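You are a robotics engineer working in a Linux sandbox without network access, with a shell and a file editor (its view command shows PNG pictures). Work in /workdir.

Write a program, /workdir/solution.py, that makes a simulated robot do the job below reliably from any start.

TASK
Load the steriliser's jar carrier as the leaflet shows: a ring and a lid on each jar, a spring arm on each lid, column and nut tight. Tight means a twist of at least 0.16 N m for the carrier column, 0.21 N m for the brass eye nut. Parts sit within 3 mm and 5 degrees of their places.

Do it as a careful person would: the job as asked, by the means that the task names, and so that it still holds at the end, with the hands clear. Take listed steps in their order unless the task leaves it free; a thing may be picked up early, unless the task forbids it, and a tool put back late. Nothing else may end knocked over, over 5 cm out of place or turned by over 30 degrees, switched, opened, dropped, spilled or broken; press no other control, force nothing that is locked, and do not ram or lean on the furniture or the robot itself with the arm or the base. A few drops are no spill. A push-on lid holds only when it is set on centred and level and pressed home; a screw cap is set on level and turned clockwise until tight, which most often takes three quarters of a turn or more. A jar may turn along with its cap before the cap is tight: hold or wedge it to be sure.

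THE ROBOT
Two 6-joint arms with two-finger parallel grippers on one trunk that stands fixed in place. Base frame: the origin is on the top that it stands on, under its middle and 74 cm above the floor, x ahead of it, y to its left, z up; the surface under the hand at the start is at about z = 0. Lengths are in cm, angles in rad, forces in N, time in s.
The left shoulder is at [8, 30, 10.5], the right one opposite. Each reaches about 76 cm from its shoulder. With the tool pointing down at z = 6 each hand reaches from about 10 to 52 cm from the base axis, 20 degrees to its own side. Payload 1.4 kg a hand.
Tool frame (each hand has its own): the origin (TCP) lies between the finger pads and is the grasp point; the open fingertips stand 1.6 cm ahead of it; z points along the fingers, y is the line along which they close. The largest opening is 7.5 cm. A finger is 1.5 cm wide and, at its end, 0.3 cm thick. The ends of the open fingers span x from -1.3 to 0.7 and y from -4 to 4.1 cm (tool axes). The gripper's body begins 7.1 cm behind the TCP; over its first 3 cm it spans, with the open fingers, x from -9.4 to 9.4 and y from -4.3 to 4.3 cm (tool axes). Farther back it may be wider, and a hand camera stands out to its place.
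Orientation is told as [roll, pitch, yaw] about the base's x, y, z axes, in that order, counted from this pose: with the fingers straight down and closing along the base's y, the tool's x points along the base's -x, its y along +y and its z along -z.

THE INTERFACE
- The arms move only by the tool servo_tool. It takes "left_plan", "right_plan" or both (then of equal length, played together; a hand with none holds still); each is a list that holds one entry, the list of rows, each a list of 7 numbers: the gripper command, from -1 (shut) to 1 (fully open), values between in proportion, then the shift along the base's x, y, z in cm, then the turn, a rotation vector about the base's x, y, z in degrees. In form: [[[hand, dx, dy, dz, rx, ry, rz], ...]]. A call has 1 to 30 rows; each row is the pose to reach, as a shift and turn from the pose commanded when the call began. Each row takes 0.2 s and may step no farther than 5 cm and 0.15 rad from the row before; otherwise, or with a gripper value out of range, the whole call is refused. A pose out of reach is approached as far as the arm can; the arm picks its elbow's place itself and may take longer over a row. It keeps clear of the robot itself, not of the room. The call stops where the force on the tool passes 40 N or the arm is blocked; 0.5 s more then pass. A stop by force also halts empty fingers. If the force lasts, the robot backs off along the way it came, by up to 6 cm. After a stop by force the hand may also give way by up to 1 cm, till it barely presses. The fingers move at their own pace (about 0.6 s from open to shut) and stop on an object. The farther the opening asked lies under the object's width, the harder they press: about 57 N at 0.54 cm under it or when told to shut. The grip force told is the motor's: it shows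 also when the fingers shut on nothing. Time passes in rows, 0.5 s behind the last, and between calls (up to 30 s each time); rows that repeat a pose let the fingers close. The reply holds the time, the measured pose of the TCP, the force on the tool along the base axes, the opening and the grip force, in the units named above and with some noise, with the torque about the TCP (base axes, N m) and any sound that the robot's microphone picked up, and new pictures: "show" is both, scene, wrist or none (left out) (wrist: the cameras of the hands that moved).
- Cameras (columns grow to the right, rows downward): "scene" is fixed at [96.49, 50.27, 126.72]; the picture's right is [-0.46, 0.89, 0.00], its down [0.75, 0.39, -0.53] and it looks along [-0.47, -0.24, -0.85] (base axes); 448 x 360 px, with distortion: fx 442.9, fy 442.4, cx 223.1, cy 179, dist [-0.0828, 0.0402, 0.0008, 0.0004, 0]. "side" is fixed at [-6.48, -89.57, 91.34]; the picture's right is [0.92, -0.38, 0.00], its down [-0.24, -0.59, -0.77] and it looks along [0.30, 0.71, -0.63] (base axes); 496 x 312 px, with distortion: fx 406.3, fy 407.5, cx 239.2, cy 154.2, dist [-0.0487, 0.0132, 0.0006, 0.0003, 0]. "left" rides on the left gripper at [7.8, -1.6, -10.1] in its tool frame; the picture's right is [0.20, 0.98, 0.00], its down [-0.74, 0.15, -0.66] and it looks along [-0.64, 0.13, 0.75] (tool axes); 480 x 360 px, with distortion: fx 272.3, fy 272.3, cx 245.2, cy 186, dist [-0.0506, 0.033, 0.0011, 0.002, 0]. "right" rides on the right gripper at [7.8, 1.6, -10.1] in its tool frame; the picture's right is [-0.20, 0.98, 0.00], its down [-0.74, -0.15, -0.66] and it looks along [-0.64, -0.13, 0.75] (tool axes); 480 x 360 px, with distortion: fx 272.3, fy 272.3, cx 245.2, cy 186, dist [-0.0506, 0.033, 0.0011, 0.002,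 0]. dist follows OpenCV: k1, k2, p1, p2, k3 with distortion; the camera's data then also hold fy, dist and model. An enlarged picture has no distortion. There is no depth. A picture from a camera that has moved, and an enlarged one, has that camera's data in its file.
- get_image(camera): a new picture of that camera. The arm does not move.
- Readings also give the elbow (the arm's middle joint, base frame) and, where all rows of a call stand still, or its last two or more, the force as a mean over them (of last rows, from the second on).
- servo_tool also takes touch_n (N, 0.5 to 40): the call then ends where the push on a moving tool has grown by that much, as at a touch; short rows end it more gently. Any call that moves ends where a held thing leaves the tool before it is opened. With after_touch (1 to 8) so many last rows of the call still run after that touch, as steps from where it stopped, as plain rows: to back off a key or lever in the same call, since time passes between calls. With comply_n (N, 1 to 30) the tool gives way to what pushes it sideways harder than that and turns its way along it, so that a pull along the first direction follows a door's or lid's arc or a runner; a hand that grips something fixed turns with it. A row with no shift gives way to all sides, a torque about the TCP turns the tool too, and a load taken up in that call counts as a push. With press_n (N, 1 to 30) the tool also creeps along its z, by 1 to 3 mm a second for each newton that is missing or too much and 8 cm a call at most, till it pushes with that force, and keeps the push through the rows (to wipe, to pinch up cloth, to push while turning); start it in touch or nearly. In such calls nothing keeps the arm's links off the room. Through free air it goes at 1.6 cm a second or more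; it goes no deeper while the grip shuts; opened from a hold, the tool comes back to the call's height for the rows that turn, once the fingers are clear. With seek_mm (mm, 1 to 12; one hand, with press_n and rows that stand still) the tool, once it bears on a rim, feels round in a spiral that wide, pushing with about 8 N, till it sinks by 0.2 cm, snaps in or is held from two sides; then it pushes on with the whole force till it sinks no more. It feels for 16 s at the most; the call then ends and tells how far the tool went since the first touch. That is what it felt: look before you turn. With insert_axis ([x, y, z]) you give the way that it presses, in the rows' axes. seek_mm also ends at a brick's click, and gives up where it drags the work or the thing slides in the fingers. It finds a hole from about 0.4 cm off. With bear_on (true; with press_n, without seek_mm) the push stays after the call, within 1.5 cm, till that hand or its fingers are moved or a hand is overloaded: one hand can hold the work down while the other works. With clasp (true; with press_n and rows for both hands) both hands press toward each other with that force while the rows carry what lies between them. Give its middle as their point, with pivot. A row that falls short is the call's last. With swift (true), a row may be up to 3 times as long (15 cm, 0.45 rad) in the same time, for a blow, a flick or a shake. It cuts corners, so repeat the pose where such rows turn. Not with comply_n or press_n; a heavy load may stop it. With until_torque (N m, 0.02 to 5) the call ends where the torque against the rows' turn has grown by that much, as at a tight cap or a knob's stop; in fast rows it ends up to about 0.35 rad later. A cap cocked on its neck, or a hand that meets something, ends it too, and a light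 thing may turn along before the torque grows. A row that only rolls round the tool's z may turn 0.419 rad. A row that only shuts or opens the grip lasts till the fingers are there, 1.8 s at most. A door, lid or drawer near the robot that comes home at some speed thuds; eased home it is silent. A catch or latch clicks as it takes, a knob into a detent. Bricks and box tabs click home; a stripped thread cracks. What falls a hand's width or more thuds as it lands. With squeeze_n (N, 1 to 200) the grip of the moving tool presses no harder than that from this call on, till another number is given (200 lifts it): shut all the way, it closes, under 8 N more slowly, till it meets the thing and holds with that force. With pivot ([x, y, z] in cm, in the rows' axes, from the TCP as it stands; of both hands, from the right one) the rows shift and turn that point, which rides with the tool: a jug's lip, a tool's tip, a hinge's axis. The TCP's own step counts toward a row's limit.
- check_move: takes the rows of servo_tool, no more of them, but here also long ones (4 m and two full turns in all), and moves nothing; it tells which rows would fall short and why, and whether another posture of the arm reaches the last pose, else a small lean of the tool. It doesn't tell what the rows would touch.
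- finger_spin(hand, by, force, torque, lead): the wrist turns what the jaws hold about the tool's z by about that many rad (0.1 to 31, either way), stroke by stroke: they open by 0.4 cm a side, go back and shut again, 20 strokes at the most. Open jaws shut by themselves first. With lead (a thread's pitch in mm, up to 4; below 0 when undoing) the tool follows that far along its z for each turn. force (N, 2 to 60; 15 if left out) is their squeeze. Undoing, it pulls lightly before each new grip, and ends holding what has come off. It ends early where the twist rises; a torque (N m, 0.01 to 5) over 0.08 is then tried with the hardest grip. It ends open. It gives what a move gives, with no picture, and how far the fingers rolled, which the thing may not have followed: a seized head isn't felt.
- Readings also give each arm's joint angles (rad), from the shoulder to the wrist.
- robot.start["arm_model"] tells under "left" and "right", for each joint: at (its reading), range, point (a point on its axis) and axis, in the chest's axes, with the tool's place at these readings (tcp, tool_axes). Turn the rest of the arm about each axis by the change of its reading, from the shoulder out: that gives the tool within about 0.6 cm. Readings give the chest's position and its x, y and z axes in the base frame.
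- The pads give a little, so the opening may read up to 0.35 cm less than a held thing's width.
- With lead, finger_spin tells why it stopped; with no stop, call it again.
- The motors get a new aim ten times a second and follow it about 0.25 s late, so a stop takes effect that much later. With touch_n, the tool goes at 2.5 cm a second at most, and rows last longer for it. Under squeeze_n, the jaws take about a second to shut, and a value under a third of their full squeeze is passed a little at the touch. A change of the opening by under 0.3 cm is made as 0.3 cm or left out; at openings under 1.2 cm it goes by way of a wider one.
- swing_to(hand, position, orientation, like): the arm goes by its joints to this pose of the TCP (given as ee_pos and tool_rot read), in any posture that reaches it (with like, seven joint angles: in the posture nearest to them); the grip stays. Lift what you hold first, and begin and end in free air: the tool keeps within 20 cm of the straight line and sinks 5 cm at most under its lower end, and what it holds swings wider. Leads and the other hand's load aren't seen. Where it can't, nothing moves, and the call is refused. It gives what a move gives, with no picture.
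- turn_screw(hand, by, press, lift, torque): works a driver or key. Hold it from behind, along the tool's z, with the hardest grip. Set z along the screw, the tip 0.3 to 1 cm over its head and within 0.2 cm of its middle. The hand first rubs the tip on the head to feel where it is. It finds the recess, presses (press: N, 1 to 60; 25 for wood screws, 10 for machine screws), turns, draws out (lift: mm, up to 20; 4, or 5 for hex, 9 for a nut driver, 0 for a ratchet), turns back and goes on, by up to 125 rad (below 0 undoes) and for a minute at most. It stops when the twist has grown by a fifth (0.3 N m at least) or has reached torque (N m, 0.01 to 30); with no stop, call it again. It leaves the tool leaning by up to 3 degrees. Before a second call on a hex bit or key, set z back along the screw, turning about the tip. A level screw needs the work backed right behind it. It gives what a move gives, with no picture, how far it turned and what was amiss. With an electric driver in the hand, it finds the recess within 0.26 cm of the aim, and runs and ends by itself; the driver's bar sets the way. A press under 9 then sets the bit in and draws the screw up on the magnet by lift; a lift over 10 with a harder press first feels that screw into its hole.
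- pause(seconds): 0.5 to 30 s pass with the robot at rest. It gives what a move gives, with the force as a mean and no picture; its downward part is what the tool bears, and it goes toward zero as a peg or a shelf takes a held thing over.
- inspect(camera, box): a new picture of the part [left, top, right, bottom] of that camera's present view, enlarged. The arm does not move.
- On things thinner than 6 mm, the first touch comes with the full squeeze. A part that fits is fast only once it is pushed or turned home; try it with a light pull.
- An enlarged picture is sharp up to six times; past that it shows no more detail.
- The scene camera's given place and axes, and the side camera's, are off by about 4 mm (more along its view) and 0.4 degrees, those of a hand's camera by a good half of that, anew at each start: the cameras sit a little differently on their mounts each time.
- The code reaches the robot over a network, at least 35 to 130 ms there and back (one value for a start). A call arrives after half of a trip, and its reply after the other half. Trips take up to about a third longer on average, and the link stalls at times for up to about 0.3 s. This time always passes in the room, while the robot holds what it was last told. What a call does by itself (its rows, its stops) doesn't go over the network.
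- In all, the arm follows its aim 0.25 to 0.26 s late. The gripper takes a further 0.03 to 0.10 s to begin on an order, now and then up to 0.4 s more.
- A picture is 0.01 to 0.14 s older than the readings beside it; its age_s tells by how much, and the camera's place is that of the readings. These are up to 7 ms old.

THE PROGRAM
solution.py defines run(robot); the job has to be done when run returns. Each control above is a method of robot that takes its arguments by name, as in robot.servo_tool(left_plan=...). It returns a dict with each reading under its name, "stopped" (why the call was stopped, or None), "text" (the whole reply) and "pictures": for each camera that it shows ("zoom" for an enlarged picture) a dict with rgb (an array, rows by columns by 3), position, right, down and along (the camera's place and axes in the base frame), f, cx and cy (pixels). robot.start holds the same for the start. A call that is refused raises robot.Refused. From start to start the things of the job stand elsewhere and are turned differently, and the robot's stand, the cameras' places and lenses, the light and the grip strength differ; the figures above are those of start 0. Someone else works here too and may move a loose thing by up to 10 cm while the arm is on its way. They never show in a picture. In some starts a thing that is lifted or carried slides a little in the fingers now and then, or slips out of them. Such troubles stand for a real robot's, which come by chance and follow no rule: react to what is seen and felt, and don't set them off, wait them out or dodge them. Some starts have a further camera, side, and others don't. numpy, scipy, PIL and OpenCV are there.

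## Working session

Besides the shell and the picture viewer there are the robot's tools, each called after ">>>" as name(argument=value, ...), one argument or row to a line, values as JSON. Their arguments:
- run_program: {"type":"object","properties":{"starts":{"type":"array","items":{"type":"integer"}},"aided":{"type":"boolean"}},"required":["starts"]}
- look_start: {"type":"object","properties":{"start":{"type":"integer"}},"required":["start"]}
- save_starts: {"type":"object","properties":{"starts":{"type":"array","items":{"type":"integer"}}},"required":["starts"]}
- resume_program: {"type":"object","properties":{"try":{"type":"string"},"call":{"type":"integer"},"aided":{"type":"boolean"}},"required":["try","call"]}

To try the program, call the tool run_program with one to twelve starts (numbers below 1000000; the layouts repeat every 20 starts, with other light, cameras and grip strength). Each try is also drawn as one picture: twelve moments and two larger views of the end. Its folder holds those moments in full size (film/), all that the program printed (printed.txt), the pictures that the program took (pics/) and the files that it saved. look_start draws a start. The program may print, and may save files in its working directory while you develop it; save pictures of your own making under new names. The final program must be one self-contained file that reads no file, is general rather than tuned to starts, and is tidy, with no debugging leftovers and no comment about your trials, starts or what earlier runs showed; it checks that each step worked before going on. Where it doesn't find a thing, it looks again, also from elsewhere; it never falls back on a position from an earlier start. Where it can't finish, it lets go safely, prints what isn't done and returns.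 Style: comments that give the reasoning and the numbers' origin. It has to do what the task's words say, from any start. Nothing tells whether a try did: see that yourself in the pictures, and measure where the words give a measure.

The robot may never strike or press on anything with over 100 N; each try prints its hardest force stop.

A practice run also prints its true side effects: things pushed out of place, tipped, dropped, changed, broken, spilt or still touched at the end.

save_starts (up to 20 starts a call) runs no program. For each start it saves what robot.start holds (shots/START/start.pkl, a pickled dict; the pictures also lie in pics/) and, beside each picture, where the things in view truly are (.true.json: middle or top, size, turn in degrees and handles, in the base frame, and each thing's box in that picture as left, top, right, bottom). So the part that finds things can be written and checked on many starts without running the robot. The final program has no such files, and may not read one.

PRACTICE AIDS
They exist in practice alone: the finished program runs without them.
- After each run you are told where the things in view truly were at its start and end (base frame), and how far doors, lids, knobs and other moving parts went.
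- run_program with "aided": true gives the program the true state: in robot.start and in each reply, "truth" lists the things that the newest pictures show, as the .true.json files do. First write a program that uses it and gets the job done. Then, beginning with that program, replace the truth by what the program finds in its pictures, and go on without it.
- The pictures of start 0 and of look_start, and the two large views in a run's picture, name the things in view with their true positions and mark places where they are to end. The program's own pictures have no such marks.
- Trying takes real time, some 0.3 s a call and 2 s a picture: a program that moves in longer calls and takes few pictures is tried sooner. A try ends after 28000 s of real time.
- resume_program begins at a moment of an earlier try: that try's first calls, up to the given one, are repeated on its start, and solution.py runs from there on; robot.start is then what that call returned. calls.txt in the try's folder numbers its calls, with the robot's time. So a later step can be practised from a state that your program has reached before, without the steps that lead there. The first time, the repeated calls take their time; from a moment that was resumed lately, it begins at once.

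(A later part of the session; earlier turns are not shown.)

```bash
cd /workdir && cat src/b_arm.py
```

```text
# ---------------------------------------------------------------- the arms

OPENING = 7.5
JOINTS = [0, 1, 3, 4, 5, 6]  # the third of the seven readings belongs to no joint
# How far (rad) a joint stays behind its aim through friction, measured by stepping each one.
FRICTION = np.array([12, 19, 16, 20, 21, 15]) / 1000
# Corners of one finger in the left tool's axes, y counted from its inner face, triangulated
# from the hand camera's pictures of the shut and the open gripper.
FINGER = np.array([[0.7, -0.05, 1.6], [0.7, 0.4, 1.6], [-1.0, -0.05, 1.6], [-1.0, 0.4, 1.6],
                   [0.7, 0.6, -1.0], [0.7, 2.5, -5.2], [0.7, 2.5, -7.5], [0.7, 0.1, -7.5],
                   [-3.0, 0.1, -7.5], [-3.0, 2.5, -7.5]])


class Arm:
    """One arm: its kinematics, corrected by calibration, and moves that allow for joint friction."""

    def __init__(self, robot, side):
        self.robot, self.side = robot, side
        model, chest = robot.start["arm_model"][side], np.array(robot.start["chest position"])
        self.zero = np.array(model["at"])[JOINTS]
        self.limits = np.array(model["range"])[JOINTS].T
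        self.points = np.array(model["point"])[JOINTS] + chest
        self.axes = unit(np.array(model["axis"])[JOINTS])
        self.tool = frame(model["tcp"] + chest, Rotation.from_matrix(np.transpose(model["tool_axes"])).as_matrix())
        self.foot = flat(self.points[0])
        self.errors = np.zeros(12)  # joint zeros, a shift of the wrist, a shift of the arm's foot
        self.mount = np.eye(4)  # where the camera truly sits, seen from where it is said to sit
        self.grip = 1.0
        self.q = self.zero
        self.read(robot.start)
        self.slack = FRICTION.copy()
        self.spread = np.tile(np.diag([0.0, 0.003 ** 2]), (6, 1, 1))
        self.forget_aim()

    # -- kinematics

    def chain(self, q):
        """The tool's pose as the motors read it, with a point and the direction of each joint's axis."""
        rotation, origin, points, axes = np.eye(3), np.zeros(3), np.empty((6, 3)), np.empty((6, 3))
        for i in range(6):
            points[i], axes[i] = rotation @ self.points[i] + origin, rotation @ self.axes[i]
            rotation = rotation @ rot(self.axes[i] * (q[i] - self.zero[i]))
            origin = points[i] - rotation @ self.points[i]
        return frame(origin, rotation) @ self.tool, points, axes

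    def true_chain(self, q, errors=None):
        errors = self.errors if errors is None else errors
        pose, points, axes = self.chain(q + errors[:6])
        wrist = np.c_[axes[4], np.cross(axes[5], axes[4]), axes[5]]
        return shifted(pose, wrist @ errors[6:9] + errors[9:]), points, axes

    @property
    def pose(self):
        return self.true_chain(self.q)[0]

    @property
    def tip(self):
        return self.pose[:3, 3]

    def solve(self, goal, seed=None, chain=None, margin=0.035):
        """Joint angles for a pose, kept a friction band off the joints' ends; None if out of reach."""
        chain, q = chain or self.true_chain, self.q if seed is None else seed
        last = np.inf
        for step in range(40):
            pose, points, axes = chain(q)
            miss = np.r_[goal[:3, 3] - pose[:3, 3], 20 * rotvec(goal[:3, :3] @ pose[:3, :3].T)]
            if norm(miss) < 0.003 and (step or np.all(np.abs(q - self.limits.mean(0))
                                                      < np.ptp(self.limits, axis=0) / 2 - margin)):
                return q
            if step > 5 and norm(miss) > 0.98 * last:
                break
            last = norm(miss)
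            jacobian = np.r_[np.cross(axes, pose[:3, 3] - points).T, 20 * axes.T]
            change = np.linalg.solve(jacobian.T @ jacobian + 0.05 * np.eye(6), jacobian.T @ miss)
            q = np.clip(q + change / max(1, np.abs(change).max() / 0.6),
                        self.limits[0] + margin, self.limits[1] - margin)
        return None

    def posture(self, goal):
        """Joint angles for a pose, in the family of the arm's usual posture (elbow up, wrist unflipped)."""
        seed = np.array([0.0, 0.2, 1.6, 1.1, np.pi / 2, 0.0])
        wrist = goal[:3, 3] - 16.7 * goal[:3, 2]  # the last two axes cross 16.7 cm behind the TCP
        seed[0] = bearing(wrist - self.foot) * self.axes[0][2]
        pose, _, axes = self.chain(seed)
        back = swing(goal[:3, 2], pose[:3, 2]) @ goal[:3, :3]
        seed[5] = np.clip(rotvec(back @ pose[:3, :3].T) @ axes[5], -2, 2)
        return self.solve(goal, seed)

    def leaning(self, position, lean=0.0, roll=0.0):
        """The tool at a position, leaning away from the shoulder and rolled about its own axis."""
        outward = rot(Z * bearing(position - self.foot))
        return frame(position, outward @ rot(-Y * lean) @ rot(Z * roll) @ DOWN)

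    # -- readings

    def read(self, reply):
        reading = lambda name: np.array(reply[f"{self.side}_{name}"])
        self.told = frame(reading("ee_pos"), Rotation.from_euler("xyz", reading("tool_rot")).as_matrix() @ DOWN)
        angles = reading("joint angles")[JOINTS]
        exact = self.solve(self.told, angles, self.chain, -0.1)  # the pose is told more finely than the angles
        self.q = angles if exact is None else exact
        self.width, self.force = float(reading("width")), reading("wrist_force")
        self.torque = reading("ft_torque")
        self.reply = reply
        return reply

    def forget_aim(self):
        """After a call that steers by itself, the aim is only known to lie near the joints."""
        self.aim = self.q.copy()
        self.spread[:, 0, :], self.spread[:, :, 0] = 0, 0
        self.spread[:, 0, 0] = FRICTION ** 2

    def learn_friction(self, before, last_aim, way):
        """Kalman update of the middle and the half width of each joint's friction band."""
        drift = 0.001 + 0.01 * min(np.abs(self.q - before).max(), 0.4)
        for j in range(6):
            self.spread[j] += np.diag([drift ** 2, (0.4 * drift) ** 2])
            miss = last_aim[j] - self.slack[j] * way[j] - self.q[j]
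            moved = (self.q[j] - before[j]) * way[j] > 0.002
            if abs(way[j]) == 1 and (moved or miss * way[j] > 0):
                row = np.array([1.0, way[j]])
                gain = self.spread[j] @ row / (row @ self.spread[j] @ row + 0.002 ** 2)
                self.aim[j] -= gain[0] * miss
                self.slack[j] = np.clip(self.slack[j] + gain[1] * miss, 0.5 * FRICTION[j], 1.8 * FRICTION[j])
                self.spread[j] -= np.outer(gain, row @ self.spread[j])

    # -- moves

    def send(self, aims, **options):
        """Command these joint aims, one a row, with rows put between where a step would be too long."""
        poses, last = [], self.aim
        for aim in aims:
            aim = np.clip(aim, self.limits[0] + 0.004, self.limits[1] - 0.004)
            a, b = self.chain(last)[0], self.chain(aim)[0]
            count = int(max(norm(b[:3, 3] - a[:3, 3]) / 4.5, norm(rotvec(b @ inverse(a))) / 0.135)) + 1
            poses += [last + (aim - last) * (i + 1) / count for i in range(count)]
            last = aim
        for batch in np.array_split(np.array(poses), (len(poses) + 29) // 30):
            start = self.chain(self.aim)[0]
            rows = [[self.grip, *(pose[:3, 3] - start[:3, 3]), *rotvec(pose @ inverse(start)) / DEG]
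                    for pose in (self.chain(aim)[0] for aim in batch)]
            self.read(self.robot.servo_tool(**{self.side + "_plan": [np.array(rows).tolist()]}, **options))
            self.aim = batch[-1].copy()
            if self.reply["stopped"]:
                self.forget_aim()
                return False
        return True

    def follow(self, path, free=True, **options):
        """Move through these joint angles, each aim leading its joint by the friction band.

        The last row puts the aim back in the middle of the band, where the joint stays at rest.
        With free=False the tool may be held up by something, so the end says nothing about friction."""
        before, last, way, aims = self.q, self.q, np.zeros(6), []
        for q in path:
            way = np.clip(way + (q - last) / 0.0007, -1, 1)
            aims.append(q + self.slack * way)
            last = q
        if not self.send(aims + [aims[-1]] * 2 + [last], **options):
            return False
        if free:
            self.learn_friction(before, aims[-1], way)
        return True

    def straight(self, goals, step=1.5, start=None, seed=None):
        """Joint angles along straight lines through the poses; None if a part is out of reach."""
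        path, last = [self.q if seed is None else seed], self.pose if start is None else start
        for goal in goals:
            length = max(norm(goal[:3, 3] - last[:3, 3]), 20 * norm(rotvec(goal @ inverse(last))))
            count = int(length / step) + 1
            for i in range(count):
                q = self.solve(blend(last, goal, (i + 1) / count), path[-1], margin=0.012)
                if q is None:
                    return None
                path.append(q)
            last = goal
        return path[1:]

    def line(self, *goals, step=1.5, free=True, **options):
        path = self.straight(goals, step)
        if path is None:
            raise Failed(f"the {self.side} arm cannot reach along its way")
        return self.follow(path, free, **options)

    def settle(self, goal, within=0.07, tries=4):
        """Make small moves until the tool is this near the pose (a degree counts as 0.06 cm)."""
        for _ in range(tries):
            pose = self.pose
            if max(norm(goal[:3, 3] - pose[:3, 3]), 3.5 * norm(rotvec(goal @ inverse(pose)))) < within:
                break
            self.line(goal, step=0.4)

    def open_to(self, width, rows=1, **options):
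        self.grip = float(np.clip(2 * width / OPENING - 1, -1, 1))
        self.send([self.aim] * rows, **options)

    # -- the hand's camera

    def look(self, points=None):
        """The hand camera's view, at its calibrated pose; enlarged round the points, if any are given."""
        if points is None:
            picture = self.robot.get_image(camera=self.side)["pictures"][self.side]
        else:
            whole = View(self.robot.start["pictures"][self.side])
            pixels = whole.pixels(points, self.camera)
            low, high = pixels.min(0), pixels.max(0)
            size = whole.size * np.clip(np.max((high - low) / whole.size), 1 / 6, 1)
            corner = np.clip((low + high - size) / 2, 0, whole.size - size)
            box = [int(round(v)) for v in (*corner, *(corner + size))]
            picture = self.robot.inspect(camera=self.side, box=box)["pictures"]["zoom"]
        view = View(picture)
        view.q, view.on_tool = self.q, inverse(self.told) @ view.pose
        view.pose = self.pose @ view.on_tool @ self.mount
        view.tool = self.pose
        self.hide_hand(view)
        return view

    @property
    def camera(self):
        start = self.robot.start
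        told = frame(start[self.side + "_ee_pos"],
                     Rotation.from_euler("xyz", start[self.side + "_tool_rot"]).as_matrix() @ DOWN)
        return self.pose @ inverse(told) @ View(start["pictures"][self.side]).pose @ self.mount

    def hide_hand(self, view):
        body = np.array(list(itertools.product((0.7, -3), (-7, 7), (-6.0, -8.5))))
        fingers = [(FINGER + [0, self.width / 2, 0]) * [1, side, 1] for side in (1, -1)]
        for corners in (body, *fingers):
            outline = cv2.convexHull(view.pixels(place(view.tool, corners)).round().astype(np.int32))
            cv2.fillConvexPoly(view.free, outline, 0)
```

```bash
cd /workdir && cat src/c_plate.py dev/hook.py dev/ld.py dev/e4.py dev/mk.sh dev/mont.py
```

```text
# ---------------------------------------------------------------- the carrier's plate

PLATE_TOP = 0.6
# The plate's holes, measured in pictures from above: a square grid, 2 to 9 cm from the middle.
PITCH = 1.2
HOLES = np.array([(i * PITCH, j * PITCH, PLATE_TOP) for i in range(-8, 9) for j in range(-8, 9)
                  if 2.0 < np.hypot(i, j) * PITCH < 9.0])


def find_holes(view, middle, half):
    """Pixels of dark round spots, 0.5 cm wide and lighter all round, at the plate's height."""
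    step, reach = 0.06, 7
    colours, shown, points = view.from_above([*middle[:2], PLATE_TOP], half, step)
    level = np.log(colours.astype(np.float32).mean(2) + 8)
    smooth = cv2.GaussianBlur(level, (0, 0), 2)
    depth = cv2.morphologyEx(smooth, cv2.MORPH_BLACKHAT, cv2.getStructuringElement(cv2.MORPH_ELLIPSE, (13, 13)))
    shown = cv2.erode(shown.astype(np.uint8), np.ones((2 * reach + 1,) * 2), borderValue=0) > 0
    down, across = np.mgrid[-reach:reach + 1, -reach:reach + 1]
    disc = np.hypot(down, across) <= reach + 0.5
    rim = disc & (np.hypot(down, across) > reach - 0.9)
    found = []
    for y, x in zip(*np.nonzero((depth == cv2.dilate(depth, np.ones((11, 11)))) & (depth > 0.1) & shown)):
        patch = level[y - reach:y + reach + 1, x - reach:x + reach + 1]
        low, around, high = np.percentile(patch[rim], [5, 50, 95])
        dip = around - smooth[y, x]
        if dip > 0.1 and low > around - 0.35 * dip and high < around + 0.5 * dip:
            weight = np.clip((around - patch) / dip - 0.3, 0, 0.5) * disc
            found.append(points[y, x] + step * np.array([(weight * across).sum(), (weight * down).sum(), 0])
                         / weight.sum())
    return view.pixels(np.reshape(found, (-1, 3)))


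def grow_grid(spots):
    """The largest set of the points that forms a square grid of the holes' pitch, with grid indices."""
    tree = cKDTree(spots)
    pairs = tree.query_pairs(1.25 * PITCH, output_type="ndarray")
    links = spots[pairs[:, 1]] - spots[pairs[:, 0]]
    good = norm(links) > 0.75 * PITCH
    if good.sum() < 8:
        return None
    angle = np.angle(np.exp(4j * np.arctan2(links[good, 1], links[good, 0])).sum()) / 4
    basis = PITCH * rot(Z * angle)[:2, :2]
    best = None
    for seed in np.argsort(-np.bincount(pairs[good].ravel(), minlength=len(spots)))[:12:3]:
        cells = (spots - spots[seed]) @ np.linalg.inv(basis).T
        for radius in (1.6, 2.5, 4, 6, 9, 13, 16):
            used = (norm(cells - cells.round()) < 0.22) & (norm(cells) < radius)
            if used.sum() < 4 or np.linalg.matrix_rank(cells[used].round()) < 2:
                break
            if used.sum() < 14:
                warp = np.linalg.lstsq(np.c_[spots[used], np.ones(used.sum())], cells[used].round(), rcond=None)[0]
                cells = np.c_[spots, np.ones(len(spots))] @ warp
            else:
                warp = cv2.findHomography(spots[used], cells[used].round())[0]
                if warp is None:
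                    break
                cells = cv2.perspectiveTransform(spots[None], warp)[0]
        else:
            if best is None or used.sum() > len(best[0]):
                best = np.nonzero(used)[0], cells[used].round()
    return best


def fit_camera(view, points, pixels, guess, sureness):
    """The camera's pose among known points, held to a guess by its sureness (cm, rad)."""
    scale = np.repeat(sureness, 3)
    noise = 0.15 * np.sqrt(view.focal[0] / 272)
    misfit = lambda step: np.r_[(view.pixels(points, nudged(guess, step)) - pixels).ravel() / noise, step / scale]
    fit = least_squares(misfit, np.zeros(6), loss="soft_l1", f_scale=1.5, x_scale=[1, 1, 1, 0.05, 0.05, 0.05])
    return nudged(guess, fit.x), np.median(np.abs(fit.fun[:-6]))


def find_plate(view, middle, half):
    """The plate's pose in a view that shows most of it, good for any error of the camera's pose."""
    pixels = find_holes(view, middle, half)
    grid = grow_grid(view.at_height(pixels, PLATE_TOP)[:, :2]) if len(pixels) > 30 else None
    if grid is None or len(grid[0]) < 30:
        return None
    pixels, cells = pixels[grid[0]], grid[1]
    # Only one place of the middle leaves every hole inside the pattern.
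    middles = np.array(list(itertools.product(range(-6, 7), repeat=2))) + cells.mean(0).round()
    radii = norm(cells[None] - middles[:, None]) * PITCH
    inside = (radii > 2.0) & (radii < 9.0)
    second, first = np.argsort(inside.sum(1))[-2:]
    if inside[first].mean() < 0.95 or inside[first].sum() - inside[second].sum() < 2:
        return None
    pixels, points = pixels[inside[first]], (cells - middles[first])[inside[first]] * PITCH
    seen = view.at_height(pixels, PLATE_TOP)[:, :2]
    a, b = (points - points.mean(0)) @ [1, 1j], (seen - seen.mean(0)) @ [1, 1j]
    rotation = rot(Z * np.angle(np.vdot(a, b)))
    plate = frame(np.r_[seen.mean(0), 0] - rotation @ np.r_[points.mean(0), 0], rotation)
    points = np.c_[points, np.full(len(points), PLATE_TOP)]
    camera, misfit = fit_camera(view, points, pixels, inverse(plate) @ view.pose, (5, 0.3))
    return view.pose @ inverse(camera) if misfit < 1.5 else None


# ======================= dev only
import pickle, time, os
np.set_printoptions(precision=2, suppress=True, linewidth=220)
VIEWS=[0]; TRUTH=[None]; TAG=['']
_look=Arm.look
class _R:
    def __init__(s,robot): s.__dict__['r']=robot; s.__dict__['n']=0
    def __getattr__(s,k):
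        f=getattr(s.r,k)
        if k in('start','Refused'): return f
        def g(**kw):
            r=f(**kw); s.__dict__['n']+=1
            if r.get('truth') is not None: TRUTH[0]=r['truth']
            if r.get('stopped'): print('   [call %d %s stopped: %s]'%(s.n,k,r['stopped']))
            return r
        return g
def _look2(self,*a,**k):
    v=_look(self,*a,**k); VIEWS[0]+=1
    os.makedirs('views',exist_ok=True)
    d={k:x for k,x in v.__dict__.items() if k in('focal','centre','pose','size','q','on_tool','tool')}
    d.update(png=cv2.imencode('.png',v.rgb)[1],free=cv2.imencode('.png',v.free)[1],side=self.side,width=self.width,truth=TRUTH[0],tag=TAG[0],call=getattr(self.robot,'n',0),errors=self.errors,mount=self.mount,told=self.told)
    pickle.dump(d,open('views_%03d.pkl'%VIEWS[0],'wb')); v.n=VIEWS[0]
    return v
Arm.look=_look2
def things(name,r=None): return [t for t in (r or TRUTH[0]) if name in t['name']]
def show(a,tag=''):
    T=a.pose; print(tag,'#%d'%a.robot.n,'t',a.reply.get('clock'),'tip',T[:3,3],'z',T[:3,2],'F',a.force,'T',a.torque,'w',a.width,'gf',a.reply[a.side+'_finger_force'])
def snap(robot,name,P,w=14,cam='scene'):
    v=View(robot.start['pictures'][cam]); u=v.pixels(np.array(P,float)); s=w*v.focal[0]/norm(v.pose[:3,3]-P)
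    s=max(s,v.size[0]/6); sz=np.array([s,s*v.size[1]/v.size[0]]); c=np.clip(u-sz/2,0,v.size-sz)
    r=robot.inspect(camera=cam,box=[int(x) for x in (*c,*(c+sz))]); cv2.imwrite(name+'.png',r['pictures']['zoom']['rgb'][:,:,::-1]); return r
def jgo(a,q,**k):
    n=int(np.abs(q-a.q).max()/0.1)+1
    return a.follow([a.q+(q-a.q)*(i+1)/n for i in range(n)],**k)
import glob,pickle,os,sys
sys.path.insert(0,'/workdir/dev')
for _f in sorted(glob.glob('/workdir/src/*.py')): exec(compile(open(_f).read(),_f,'exec'))
np.set_printoptions(precision=2, suppress=True, linewidth=220)
from mont import mont
def lv(run,n=None):
    f=run if n is None else '%s/views_%03d.pkl'%(rn(run),n)
    d=pickle.load(open(f,'rb')); v=View.__new__(View); v.__dict__.update(d)
    v.rgb=cv2.imdecode(d['png'],1); v.free=cv2.imdecode(d['free'],0); v.n=int(f[-7:-4]); v.file=f; return v
def rn(run):
    return run if '/' in run else sorted(glob.glob('/workdir/runs/%s*'%run))[-1]
def lvs(run): return [lv(f) for f in sorted(glob.glob(rn(run)+'/views_*.pkl'))]
class Fake:
    def __init__(s,i): s.start=pickle.load(open('/workdir/shots/%d/start.pkl'%(i%20),'rb'))
def bgr(v,mask=True):
    im=v.rgb[:,:,::-1].copy()
    if mask: cv2.drawContours(im,cv2.findContours(v.free,cv2.RETR_LIST,cv2.CHAIN_APPROX_NONE)[0],-1,(255,0,255),1)
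    return im
def things(name,tr): return [t for t in tr if name in t['name']]
def run(robot):
    robot=_R(robot); TRUTH[0]=robot.start['truth']
    L=Arm(robot,'left'); Rr=Arm(robot,'right')
    B=np.array(things('base')[0]['centre'])*[1,1,0]
    rng=np.random.default_rng(1)
    for a,N in ((L,26),(Rr,12)):
        k=0; home=a.q.copy(); Q=[]
        if a is Rr: jgo(L,L.posture(L.leaning(np.array([22,52,20.]),20*DEG)))
        while k<N:
            az=bearing(B-a.foot)
            R=rot(Z*az)@rot(-Y*rng.uniform(-15,35)*DEG)@rot(X*rng.uniform(-35,35)*DEG)@rot(Z*rng.uniform(-115,115)*DEG)@DOWN
            view=R@unit(np.array([-0.45,0.1*(1 if a is L else -1),0.85])); cam=R@np.array([7.8,-1.6,-10.1])
            if view[2]>-0.55: continue
            p=B-view*rng.uniform(22,38)-cam
            if p[2]<(11 if a is L else 7) or p[0]>42 or (p+cam)[2]<14 or norm(flat(p-a.foot))<14 or p[1]>42 or (p-16*R[:,2])[0]>42: continue
            q=a.posture(frame(p,R))
            if q is None or q[1]<-0.7: continue
            Q.append(q); k+=1
        while Q:
            q=Q.pop(int(np.argmin([np.abs(x-a.q).max() for x in Q])))
            jgo(a,q); print(a.side,'miss',(a.q-q)*1000,'slack',a.slack*1000)
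            v=a.look(); v=a.look(B+circle(10.5,0.6))
    snap(robot,'hand',Rr.tip+Z*8,40); snap(robot,'hand2',Rr.tip+Z*8,40,'side')
#!/bin/bash
# usage: mk.sh [extra files]  : src/*.py + hook + extras
cd /workdir; cat src/*.py dev/hook.py "$@" > solution.py; python3 -c "import ast;ast.parse(open('solution.py').read())"
import cv2, numpy as np, sys
def mont(ims, cols, scale=1.0, labels=None):
    ims=[cv2.resize(i,None,fx=scale,fy=scale,interpolation=cv2.INTER_CUBIC if scale>1 else cv2.INTER_AREA) if scale!=1 else i.copy() for i in ims]
    h=max(i.shape[0] for i in ims); w=max(i.shape[1] for i in ims)
    rows=(len(ims)+cols-1)//cols
    out=np.zeros((rows*h,cols*w,3),np.uint8)
    for k,i in enumerate(ims):
        if labels: cv2.putText(i,str(labels[k]),(4,16),cv2.FONT_HERSHEY_SIMPLEX,0.5,(0,255,255),1,cv2.LINE_AA)
        out[(k//cols)*h:(k//cols)*h+i.shape[0],(k%cols)*w:(k%cols)*w+i.shape[1]]=i
    return out
if __name__=='__main__':
    out,cols,scale=sys.argv[1],int(sys.argv[2]),float(sys.argv[3])
    fs=sys.argv[4:]
    cv2.imwrite(out,mont([cv2.imread(f) for f in fs],cols,scale,[f.split('/')[-1][:-4] for f in fs]))
```

```bash
cd /workdir && dev/mk.sh dev/e4.py && echo ok
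```

```text
ok
```

>>> run_program(
  starts=[5,4,7,13],
  aided=true,
)

```text
start 5: the program ran to its end; ended at 116 s after 118 calls; force stops 0; side effects: none; picture: runs/007_start5/film.png
truly, at the start (base frame, cm): round carrier base middle [27.5, 29.6, 1.0], turned -89.0 degrees; small cherry jar middle [1.1, 64.2, 3.5], turned -106.0 degrees; rubber jar ring middle [21.7, 12.7, 1.8], turned -91.0 degrees; glass jar lid middle [28.7, 1.3, 1.5], turned -180.0 degrees; small cherry jar middle [12.6, 62.6, 3.5], turned 12.0 degrees; rubber jar ring middle [21.5, 3.2, 1.8], turned -91.0 degrees; glass jar lid middle [34.2, -10.4, 1.5], turned 144.0 degrees; small cherry jar middle [30.8, 70.5, 4.3], turned -90.0 degrees; rubber jar ring middle [21.4, -6.3, 1.8], turned -91.0 degrees; glass jar lid middle [39.7, 12.4, 1.5], turned -91.0 degrees; small cherry jar middle [39.8, 70.5, 4.3], turned -90.0 degrees; rubber jar ring middle [30.7, 12.5, 1.8], turned -91.0 degrees; glass jar lid middle [45.3, -3.9, 1.2], turned 73.0 degrees; four-armed lid spring middle [33.6, 46.5, 1.5], turned 75.0 degrees; carrier column middle [12.8, 49.5, 1.4], turned 91.0 degrees; brass eye nut middle [38.2, -3.6, 2.2], turned 24.0 degrees
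truly, at the end (base frame, cm): round carrier base middle [27.5, 29.6, 1.0], turned -89.0 degrees; small cherry jar middle [1.1, 64.2, 3.5], turned -106.0 degrees; rubber jar ring middle [21.7, 12.7, 1.8], turned -91.0 degrees; glass jar lid middle [28.7, 1.3, 1.5], turned -180.0 degrees; small cherry jar middle [12.6, 62.6, 3.5], turned 12.0 degrees; rubber jar ring middle [21.5, 3.2, 1.8], turned -91.0 degrees; glass jar lid middle [34.2, -10.4, 1.5], turned 144.0 degrees; small cherry jar middle [30.8, 70.5, 4.3], turned -90.0 degrees; rubber jar ring middle [21.4, -6.3, 1.8], turned -91.0 degrees; glass jar lid middle [39.7, 12.4, 1.5], turned -91.0 degrees; small cherry jar middle [39.8, 70.5, 4.3], turned -90.0 degrees; rubber jar ring middle [30.7, 12.5, 1.8], turned -91.0 degrees; glass jar lid middle [45.3, -3.9, 1.2], turned 73.0 degrees; four-armed lid spring middle [33.6, 46.5, 1.5], turned 75.0 degrees; carrier column middle [12.8, 49.5, 1.4], turned 91.0 degrees; brass eye nut middle [38.2, -3.6, 2.2], turned 24.0 degrees
79 -8.76 -3.42  3.89] slack [ 8.55 15.08 20.89 18.22 20.71 16.98]
left miss [ 7.42  4.97 -0.37  9.03  1.12  2.15] slack [ 8.55 13.67 20.78 15.36 20.38 17.27]
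left miss [ 1.49  2.   -0.92  4.72  2.01 -6.82] slack [ 8.14 13.39 20.65 16.91 20.09 19.8 ]
left miss [ 2.42 -5.62  3.94 -3.88  1.24  2.4 ] slack [ 8.84 14.09 21.14 16.34 20.45 20.32]
left miss [-2.69  7.53 -2.81 -3.22 -0.69 -4.45] slack [ 8.46 16.84 20.84 17.37 20.35 19.75]
left miss [-3.33 -1.46  9.7   7.67 -2.07  0.2 ] slack [ 8.03 16.62 17.75 16.26 20.08 19.7 ]
left miss [ -5.99 -13.89  -1.29   4.27  -6.67 -15.36] slack [ 9.92 14.87 17.93 17.42 22.17 15.68]
left miss [-2.91 11.89 -1.41 -4.47  2.08 -7.39] slack [10.34 10.94 17.47 18.67 21.87 17.74]
left miss [-8.42  3.42  0.68  2.94 -1.04 -4.7 ] slack [ 7.75 11.83 17.29 18.26 21.55 16.56]
left miss [ 5.34  6.01 -8.07  3.41 -2.35 -1.75] slack [ 6.3  10.23 15.15 19.28 21.21 17.02]
left miss [-2.37 -7.21  7.83 -4.72  4.73  3.4 ] slack [ 6.63 11.23 16.23 18.6  19.52 16.55]
left miss [ -6.42   5.21   0.91   0.4   -4.44 -10.71] slack [ 7.43 12.76 16.34 18.49 20.18 17.89]
left miss [ 7.37  4.7  -9.86  6.21  2.51  8.95] slack [ 6.52 13.42 19.52 20.13 19.87 16.79]
left miss [-2.13 -0.45 -5.18  1.34  5.04 -3.67] slack [ 6.78 13.36 18.03 19.76 19.26 17.23]
left miss [ 4.94 13.35 -4.47  3.07 -3.14  4.62] slack [ 6.25  9.5  19.47 20.73 19.59 19.15]
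right miss [ 5.44 -6.61 -4.37  4.24 -1.79  1.71] slack [11.62 19.21 15.81 20.12 20.95 15.08]
right miss [-1.14 -5.57 -9.47 -6.38  0.41  1.7 ] slack [11.75 19.83 14.75 22.28 20.81 14.51]
right miss [-0.05 34.31 10.52 -5.84 17.32 14.51] slack [11.76 32.18 10.97 20.67 18.3  18.51]
right miss [ -2.14 -16.69   9.68 -11.67   1.93  -9.63] slack [12.   29.6   9.47 24.36 18.99 21.56]
right miss [ 1.78 11.12 -3.13 17.83  4.67  6.2 ] slack [11.78 26.24  9.87 21.8  17.92 22.95]
right miss [ 0.59  7.17  9.09 -5.98  5.89  2.25] slack [12.04 28.65  8.89 19.74 19.81 23.24]
right miss [-2.12 -0.22 -3.47  3.38 -7.67  4.76] slack [11.69 28.7   8.   18.96 18.69 23.81]
right miss [ -0.62 -10.04 -45.18  -0.08  -0.8   -4.13] slack [11.61 30.06  8.   18.97 18.59 23.3 ]
right miss [-1.09 24.58  4.93  7.    1.53 -1.1 ] slack [11.48 34.2   8.   20.97 18.77 23.67]
right miss [ -0.91   2.41   0.72   6.23 -13.83  -5.16] slack [11.79 34.2   8.   21.84 23.4  22.24]
right miss [ 4.09 -4.24 -7.53  1.65  9.33  9.24] slack [12.93 33.67  8.94 22.05 25.99 19.75]
right miss [ 0.74 16.37  6.32  4.72 -0.07 -2.98] slack [13.03 27.99 11.14 20.41 25.98 18.93]

start 4: the program ran to its end; ended at 113 s after 117 calls; force stops 0; side effects: none; picture: runs/007_start4/film.png
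truly, at the start (base frame, cm): round carrier base middle [30.9, 32.6, 1.0], turned -7.0 degrees; small cherry jar middle [9.9, 64.4, 3.5], turned -107.0 degrees; rubber jar ring middle [20.9, 8.9, 1.8], turned -85.0 degrees; glass jar lid middle [30.8, -1.4, 1.5], turned 27.0 degrees; small cherry jar middle [22.6, 60.8, 4.3], turned 77.0 degrees; rubber jar ring middle [21.8, -0.6, 1.8], turned -85.0 degrees; glass jar lid middle [31.1, -11.2, 1.5], turned -112.0 degrees; small cherry jar middle [32.7, 68.3, 4.3], turned 5.0 degrees; rubber jar ring middle [22.6, -10.0, 1.8], turned -85.0 degrees; glass jar lid middle [40.4, 12.6, 1.5], turned 81.0 degrees; small cherry jar middle [44.1, 70.5, 4.3], turned 18.0 degrees; rubber jar ring middle [29.9, 9.7, 1.8], turned -85.0 degrees; glass jar lid middle [44.0, 0.5, 1.5], turned 29.0 degrees; four-armed lid spring middle [36.7, 51.1, 1.5], turned -16.0 degrees; carrier column middle [14.6, 56.9, 1.5], turned -139.0 degrees; brass eye nut middle [40.6, -13.0, 2.2], turned 52.0 degrees
truly, at the end (base frame, cm): round carrier base middle [30.9, 32.6, 1.0], turned -7.0 degrees; small cherry jar middle [9.9, 64.4, 3.5], turned -107.0 degrees; rubber jar ring middle [20.9, 8.9, 1.8], turned -85.0 degrees; glass jar lid middle [30.8, -1.4, 1.5], turned 27.0 degrees; small cherry jar middle [22.6, 60.8, 4.3], turned 77.0 degrees; rubber jar ring middle [21.8, -0.6, 1.8], turned -85.0 degrees; glass jar lid middle [31.1, -11.2, 1.5], turned -112.0 degrees; small cherry jar middle [32.7, 68.3, 4.3], turned 5.0 degrees; rubber jar ring middle [22.6, -10.0, 1.8], turned -85.0 degrees; glass jar lid middle [40.4, 12.6, 1.5], turned 81.0 degrees; small cherry jar middle [44.1, 70.5, 4.3], turned 18.0 degrees; rubber jar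 ring middle [29.9, 9.7, 1.8], turned -85.0 degrees; glass jar lid middle [44.0, 0.5, 1.5], turned 29.0 degrees; four-armed lid spring middle [36.7, 51.1, 1.5], turned -16.0 degrees; carrier column middle [14.6, 56.9, 1.5], turned -139.0 degrees; brass eye nut middle [40.6, -13.0, 2.2], turned 52.0 degrees
5.79]
left miss [ 1.45 20.7  -1.1   3.47 -0.74  0.67] slack [12.46 18.67 20.36 20.59 20.69 15.86]
left miss [  3.14 -10.05   3.32  -4.23   2.36   5.34] slack [12.84 17.19 19.87 19.31 20.98 13.74]
left miss [ -2.23 -10.84   1.64  -5.04  -4.87  -3.35] slack [13.59 15.82 19.66 18.59 22.62 12.78]
left miss [ 0.71 12.63 -5.59 -0.22  6.28 -7.34] slack [13.49 11.2  17.62 18.57 21.67 15.2 ]
left miss [ 2.45 -4.07  3.83 -1.52 -3.21  0.06] slack [13.18 11.82 18.2  19.1  22.06 15.19]
left miss [-1.02  3.03 -1.69  3.17 -1.    3.8 ] slack [12.86 12.62 18.64 18.63 21.74 16.19]
left miss [ 0.45  1.92 -0.46  2.87  4.66 -3.72] slack [12.73 12.88 18.71 19.49 20.46 17.16]
left miss [-6.17  0.46  1.27 -3.24 -4.1  -5.82] slack [10.67 12.93 19.18 20.58 19.1  17.96]
left miss [ 3.09 -2.44  0.52  2.89 -1.3   3.4 ] slack [ 9.94 12.65 19.05 20.14 19.4  19.04]
left miss [ 4.38 -0.63 -4.14  2.86  4.85  9.92] slack [10.93 12.86 18.11 19.78 20.49 16.71]
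left miss [ 1.99  1.6  -6.68 -0.08  2.66 -1.7 ] slack [11.19 13.31 19.82 19.79 20.85 16.27]
left miss [ 6.6   1.68 -5.76 -5.05 -1.48 10.47] slack [ 9.2  12.85 18.31 18.11 21.3  13.51]
left miss [-7.37 -1.97  4.76  3.14 -4.06 -6.96] slack [10.24 12.33 17.05 18.57 21.87 14.47]
left miss [ -7.87 -11.75  15.38 -11.85   0.77 -13.79] slack [11.22 15.45 21.13 22.31 21.78 16.19]
right miss [  6.46   3.54 -16.18  20.52  -2.09  -1.61] slack [11.55 18.89 15.29 20.6  20.94 15.08]
right miss [ -1.31 -16.95  36.11 -20.11  -0.56  -5.03] slack [11.7  20.78 19.37 18.36 21.13 15.65]
right miss [ -6.93  15.45  14.32 -19.78   0.94   5.96] slack [ 9.22 26.35 14.22 25.5  21.   17.79]
right miss [  5.    -9.42  15.79 -12.96  -7.35 -11.39] slack [ 7.81 24.96 11.89 21.83 21.92 16.11]
right miss [ -9.41  12.39 -25.36  18.83  -1.55   3.3 ] slack [ 6.   26.52 15.07 24.46 21.38 16.53]
right miss [  1.17 -26.3   31.03 -22.63 -12.07 -11.83] slack [ 6.   34.2  25.83 31.52 24.76 15.07]
right miss [-123.89  148.11 -113.93 -112.88 -200.27 -181.13] slack [21.6 34.2 28.8 36.  37.8 27. ]
right miss [ -59.04   32.24  -16.28  -70.59 -115.43  -61.5 ] slack [21.6 34.2 28.8 15.6 10.5 27. ]
right miss [-22.77  40.66 -48.6   -1.25 -11.46 -13.72] slack [14.6  34.2  28.8  15.42 10.5  23.62]
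right miss [  4.24  15.63 -27.94  46.36 -31.13  -6.42] slack [13.1  34.2  28.8  20.3  22.24 22.77]
right miss [  4.04   0.27  -5.81 -20.14  -2.1  -15.37] slack [12.51 34.12 27.   26.61 22.56 20.83]
right miss [-17.55  15.19 -31.93  23.36   4.22   0.35] slack [ 7.81 31.95 22.46 23.28 23.69 20.87]

start 7: the program ran to its end; ended at 117 s after 119 calls; force stops 0; side effects: none; picture: runs/007_start7/film.png
truly, at the start (base frame, cm): round carrier base middle [25.5, 21.5, 1.0], turned 179.0 degrees; small cherry jar middle [10.1, 67.3, 3.5], turned 81.0 degrees; rubber jar ring middle [26.8, 4.0, 1.8], turned -90.0 degrees; glass jar lid middle [36.8, -3.8, 1.5], turned 79.0 degrees; small cherry jar middle [25.4, 55.9, 4.3], turned 118.0 degrees; rubber jar ring middle [26.8, -5.5, 1.8], turned -90.0 degrees; glass jar lid middle [35.8, -15.0, 1.5], turned -90.0 degrees; small cherry jar middle [36.5, 64.8, 4.3], turned -90.0 degrees; rubber jar ring middle [26.8, -15.0, 1.8], turned -90.0 degrees; glass jar lid middle [44.8, 4.0, 1.5], turned -90.0 degrees; small cherry jar middle [47.4, 57.1, 4.3], turned -162.0 degrees; rubber jar ring middle [35.8, 4.0, 1.8], turned -90.0 degrees; glass jar lid middle [49.8, -8.0, 1.3], turned -55.0 degrees; four-armed lid spring middle [39.2, 42.8, 1.8], turned -3.0 degrees; carrier column middle [21.6, 43.9, 1.9], turned 120.0 degrees; brass eye nut middle [45.6, -20.8, 1.4], turned -150.0 degrees
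truly, at the end (base frame, cm): round carrier base middle [25.5, 21.5, 1.0], turned 179.0 degrees; small cherry jar middle [10.1, 67.3, 3.5], turned 81.0 degrees; rubber jar ring middle [26.8, 4.0, 1.8], turned -90.0 degrees; glass jar lid middle [36.8, -3.8, 1.5], turned 79.0 degrees; small cherry jar middle [25.4, 55.9, 4.3], turned 118.0 degrees; rubber jar ring middle [26.8, -5.5, 1.8], turned -90.0 degrees; glass jar lid middle [35.8, -15.0, 1.5], turned -90.0 degrees; small cherry jar middle [36.5, 64.8, 4.3], turned -90.0 degrees; rubber jar ring middle [26.8, -15.0, 1.8], turned -90.0 degrees; glass jar lid middle [44.8, 4.0, 1.5], turned -90.0 degrees; small cherry jar middle [47.4, 57.1, 4.3], turned -162.0 degrees; rubber jar ring middle [35.8, 4.0, 1.8], turned -90.0 degrees; glass jar lid middle [49.8, -8.0, 1.3], turned -55.0 degrees; four-armed lid spring middle [39.2, 42.8, 1.8], turned -3.0 degrees; carrier column middle [21.6, 43.9, 1.9], turned 120.0 degrees; brass eye nut middle [45.6, -20.8, 1.4], turned -150.0 degrees
2.32 14.91 22.45 17.29 22.7  18.2 ]
left miss [ 5.03  6.64 -1.97  6.81  3.73  0.5 ] slack [13.06 13.02 21.89 15.13 21.59 18.27]
left miss [ 2.79  2.89 -2.17 10.98 -0.3   0.72] slack [12.01 12.61 21.59 18.7  21.64 18.  ]
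left miss [ -5.51 -11.43   6.74  -2.55   0.78  -2.5 ] slack [10.81 14.04 22.43 18.33 21.86 17.46]
left miss [-1.01 -2.7   3.35 -0.99  1.09 -0.04] slack [10.68 13.05 22.79 18.65 22.02 17.46]
left miss [ 5.3   2.81 10.23  1.85 -1.57  5.79] slack [11.35 13.47 19.51 18.38 21.82 15.91]
left miss [-20.55  -1.83   1.6   -5.37  -8.98 -24.26] slack [17.71 13.24 19.28 16.93 24.63  9.55]
left miss [  2.26   0.99  -1.54  -0.73  -0.   -13.  ] slack [17.38 12.9  18.76 17.13 24.64 13.24]
left miss [-2.44 -1.34 -3.9   2.24 -0.38 15.8 ] slack [16.64 12.56 19.76 16.82 24.52 17.15]
left miss [ 3.16  2.78 -3.95  1.23 -5.48 -6.29] slack [15.78 11.83 18.71 17.18 23.74 18.8 ]
left miss [ 2.49  0.76 -0.4  -2.23  5.69  1.88] slack [15.44 11.72 18.66 16.87 21.72 18.54]
left miss [-0.2  -2.75  3.89  0.43 -2.58  1.11] slack [15.46 10.92 19.14 16.74 22.1  18.4 ]
left miss [-2.39  2.95  0.04  3.46 -0.19 -5.78] slack [15.76 11.33 19.13 17.66 22.13 19.11]
left miss [-6.54 -3.03 -6.27 -8.48  2.71 -9.01] slack [16.55 10.96 17.35 19.98 21.8  20.21]
left miss [6.77 5.52 7.9  3.89 1.92 8.08] slack [15.81  9.5  14.83 21.2  21.59 23.56]
right miss [10.88 -6.72 -4.43  3.47 -2.64  1.5 ] slack [11.24 19.22 15.81 19.9  20.93 14.93]
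right miss [ -1.87 -14.66  32.8  -15.44  -0.27   1.76] slack [11.46 20.85 19.51 21.62 21.02 14.73]
right miss [ -7.34  13.82  14.64 -14.28  -0.81  -3.62] slack [12.35 25.84 14.25 16.47 21.13 13.43]
right miss [ -2.35 -14.17   5.94  -2.68  -3.37  -3.02] slack [12.61 30.59 13.33 16.05 21.53 12.96]
right miss [ -8.68   8.22 -12.17  11.59   1.16  -2.47] slack [ 9.1  29.37 14.83 17.48 21.94 13.77]
right miss [ 2.73 -0.08  5.94 -5.67 -1.49  6.14] slack [ 8.39 29.34 14.1  16.78 22.31 15.27]
right miss [ -2.87  -2.67   0.16  -8.22  -7.65 -14.25] slack [ 8.79 28.97 14.16 19.9  23.35 13.35]
right miss [-0.46 -3.44 -2.46 -0.46  0.86  5.11] slack [ 8.62 28.59 14.92 19.76 23.65 13.92]
right miss [ -0.65  -0.59   9.3   -4.33 -11.38  -0.5 ] slack [ 8.52 28.8  17.34 19.76 21.87 13.87]
right miss [-0.49 -1.44 -2.69  2.44  9.53  1.17] slack [ 8.46 28.49 16.97 19.27 23.09 14.01]
right miss [  0.32   7.29 -12.36  11.94  -2.64   3.23] slack [ 8.36 29.45 20.34 22.58 23.87 14.41]
right miss [  1.81  24.11 -53.03  41.27  -2.61  -0.99] slack [ 8.85 22.14  8.   11.56 23.16 14.77]

start 13: the program ran to its end; ended at 118 s after 119 calls; force stops 0; side effects: none; picture: runs/007_start13/film.png
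truly, at the start (base frame, cm): round carrier base middle [32.5, 19.8, 1.0], turned -101.0 degrees; small cherry jar middle [7.5, 46.2, 3.5], turned -117.0 degrees; rubber jar ring middle [27.6, -1.7, 1.8], turned -92.0 degrees; glass jar lid middle [36.9, -18.1, 1.5], turned 6.0 degrees; small cherry jar middle [27.5, 38.1, 4.3], turned -97.0 degrees; rubber jar ring middle [27.3, -11.2, 1.8], turned -92.0 degrees; glass jar lid middle [48.6, -10.0, 1.5], turned -25.0 degrees; small cherry jar middle [35.3, 51.2, 4.3], turned 7.0 degrees; rubber jar ring middle [26.9, -20.7, 1.8], turned -92.0 degrees; glass jar lid middle [44.7, -0.2, 1.5], turned -93.0 degrees; small cherry jar middle [35.9, 60.4, 4.3], turned -81.0 degrees; rubber jar ring middle [36.6, -2.0, 1.8], turned -92.0 degrees; glass jar lid middle [50.7, -21.0, 1.2], turned 1.0 degrees; four-armed lid spring middle [39.7, 36.3, 1.5], turned 3.0 degrees; carrier column middle [18.7, 40.1, 1.4], turned -135.0 degrees; brass eye nut middle [34.7, -26.2, 2.2], turned -53.0 degrees
truly, at the end (base frame, cm): round carrier base middle [32.5, 19.8, 1.0], turned -101.0 degrees; small cherry jar middle [7.5, 46.2, 3.5], turned -117.0 degrees; rubber jar ring middle [27.6, -1.7, 1.8], turned -92.0 degrees; glass jar lid middle [36.9, -18.1, 1.5], turned 6.0 degrees; small cherry jar middle [27.5, 38.1, 4.3], turned -97.0 degrees; rubber jar ring middle [27.3, -11.2, 1.8], turned -92.0 degrees; glass jar lid middle [48.6, -10.0, 1.5], turned -25.0 degrees; small cherry jar middle [35.3, 51.2, 4.3], turned 7.0 degrees; rubber jar ring middle [26.9, -20.7, 1.8], turned -92.0 degrees; glass jar lid middle [44.7, -0.2, 1.5], turned -93.0 degrees; small cherry jar middle [35.9, 60.4, 4.3], turned -81.0 degrees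; rubber jar ring middle [36.6, -2.0, 1.8], turned -92.0 degrees; glass jar lid middle [50.7, -21.0, 1.2], turned 1.0 degrees; four-armed lid spring middle [39.7, 36.3, 1.5], turned 3.0 degrees; carrier column middle [18.7, 40.1, 1.4], turned -135.0 degrees; brass eye nut middle [34.7, -26.2, 2.2], turned -53.0 degrees
1.31]
left miss [-103.17    5.59  -17.84   -2.55  -81.25 -156.77] slack [21.6  10.93 26.86 19.67 37.8  27.  ]
left miss [-35.54  12.26   9.2   11.05 -29.24 -19.06] slack [12.24  9.5  28.8  18.3  30.1  27.  ]
left miss [ -2.96   0.44  11.93  -5.76  20.16 -19.65] slack [13.12  9.5  28.8  16.17 24.06 19.09]
left miss [-11.02   7.03  12.26  11.38 -17.29 -12.56] slack [10.55 11.81 25.21 17.87 20.02 22.22]
left miss [ -5.65 -10.95  11.67  -4.55   1.81   3.08] slack [ 9.8  15.49 23.54 17.35 20.26 21.81]
left miss [  0.58   6.37 -16.15  -0.91  -1.41  -1.69] slack [ 9.87 14.5  17.88 17.68 20.1  22.  ]
left miss [ 1.04 -9.03 11.86 -4.4   1.51 -2.5 ] slack [ 9.53 15.61 19.68 18.36 19.6  22.29]
left miss [ 4.5   9.7  -6.63  4.29  7.26 13.32] slack [10.59 18.29 21.35 19.45 21.32 20.65]
left miss [ -2.24  -5.29  -4.87   1.17  -5.22 -17.74] slack [10.29 17.56 22.01 19.61 20.61 14.49]
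left miss [ 6.99 -4.32  3.57 -5.6   3.59  9.73] slack [ 8.14 17.02 21.57 18.91 19.51 15.92]
left miss [-4.91  4.81  1.46 -7.13 -5.93 -5.9 ] slack [ 8.83 15.39 22.06 18.04 20.35 17.79]
left miss [ -7.03 -10.25  -4.79   4.38  -3.51  -5.27] slack [ 9.65 12.04 21.34 16.29 19.1  18.56]
left miss [ 3.51  3.04  3.73  2.24  5.6  -3.65] slack [ 9.25 11.23 20.06 15.93 17.59 17.32]
left miss [ 0.95 -7.29  3.98 -7.66 -1.82  4.42] slack [ 9.58 12.24 20.97 16.91 17.19 17.97]
right miss [ 5.33 -2.19  0.64  9.03 -0.6  -4.22] slack [11.63 19.07 15.97 20.27 20.98 15.21]
right miss [ -3.28 -13.68  11.57 -21.55  -8.2   -2.79] slack [12.01 20.6  19.83 27.48 23.73 14.28]
right miss [-1.94 10.45  9.02 -5.77  9.65  3.42] slack [11.31 24.37 17.32 25.87 26.41 14.77]
right miss [ 2.82 -5.25 10.07 -4.49  0.71 -4.65] slack [10.52 25.85 20.04 27.08 26.22 14.19]
right miss [ -7.08  -2.18 -11.81   5.64  -1.09  -6.5 ] slack [ 8.01 25.08 18.4  26.3  25.84 16.88]
right miss [-2.62 -1.35 13.41 -6.38  2.99  2.93] slack [ 7.62 24.88 14.64 24.52 26.28 17.47]
right miss [  1.36   6.37  -1.52   3.31 -10.07  -2.54] slack [ 7.79 23.12 14.22 24.98 25.04 17.14]
right miss [ -0.61  10.28 -10.37   6.85   0.3    1.68] slack [ 7.72 25.71 16.87 25.84 24.95 17.34]
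right miss [ 3.29 -6.08  4.59 -6.23  4.17 -7.61] slack [ 6.61 27.31 18.07 27.92 24.36 19.86]
right miss [ -3.85  22.5  -51.04  38.6   -2.28  -1.9 ] slack [ 7.17 24.21 11.05 22.32 23.64 20.13]
right miss [  1.41   3.81 -22.34  17.67   6.38   0.79] slack [ 7.65 23.76 18.48 28.34 24.56 20.03]
right miss [-0.8   3.94  7.12  5.43  0.57  3.31] slack [ 7.53 25.07 17.45 26.97 24.63 19.63]
```

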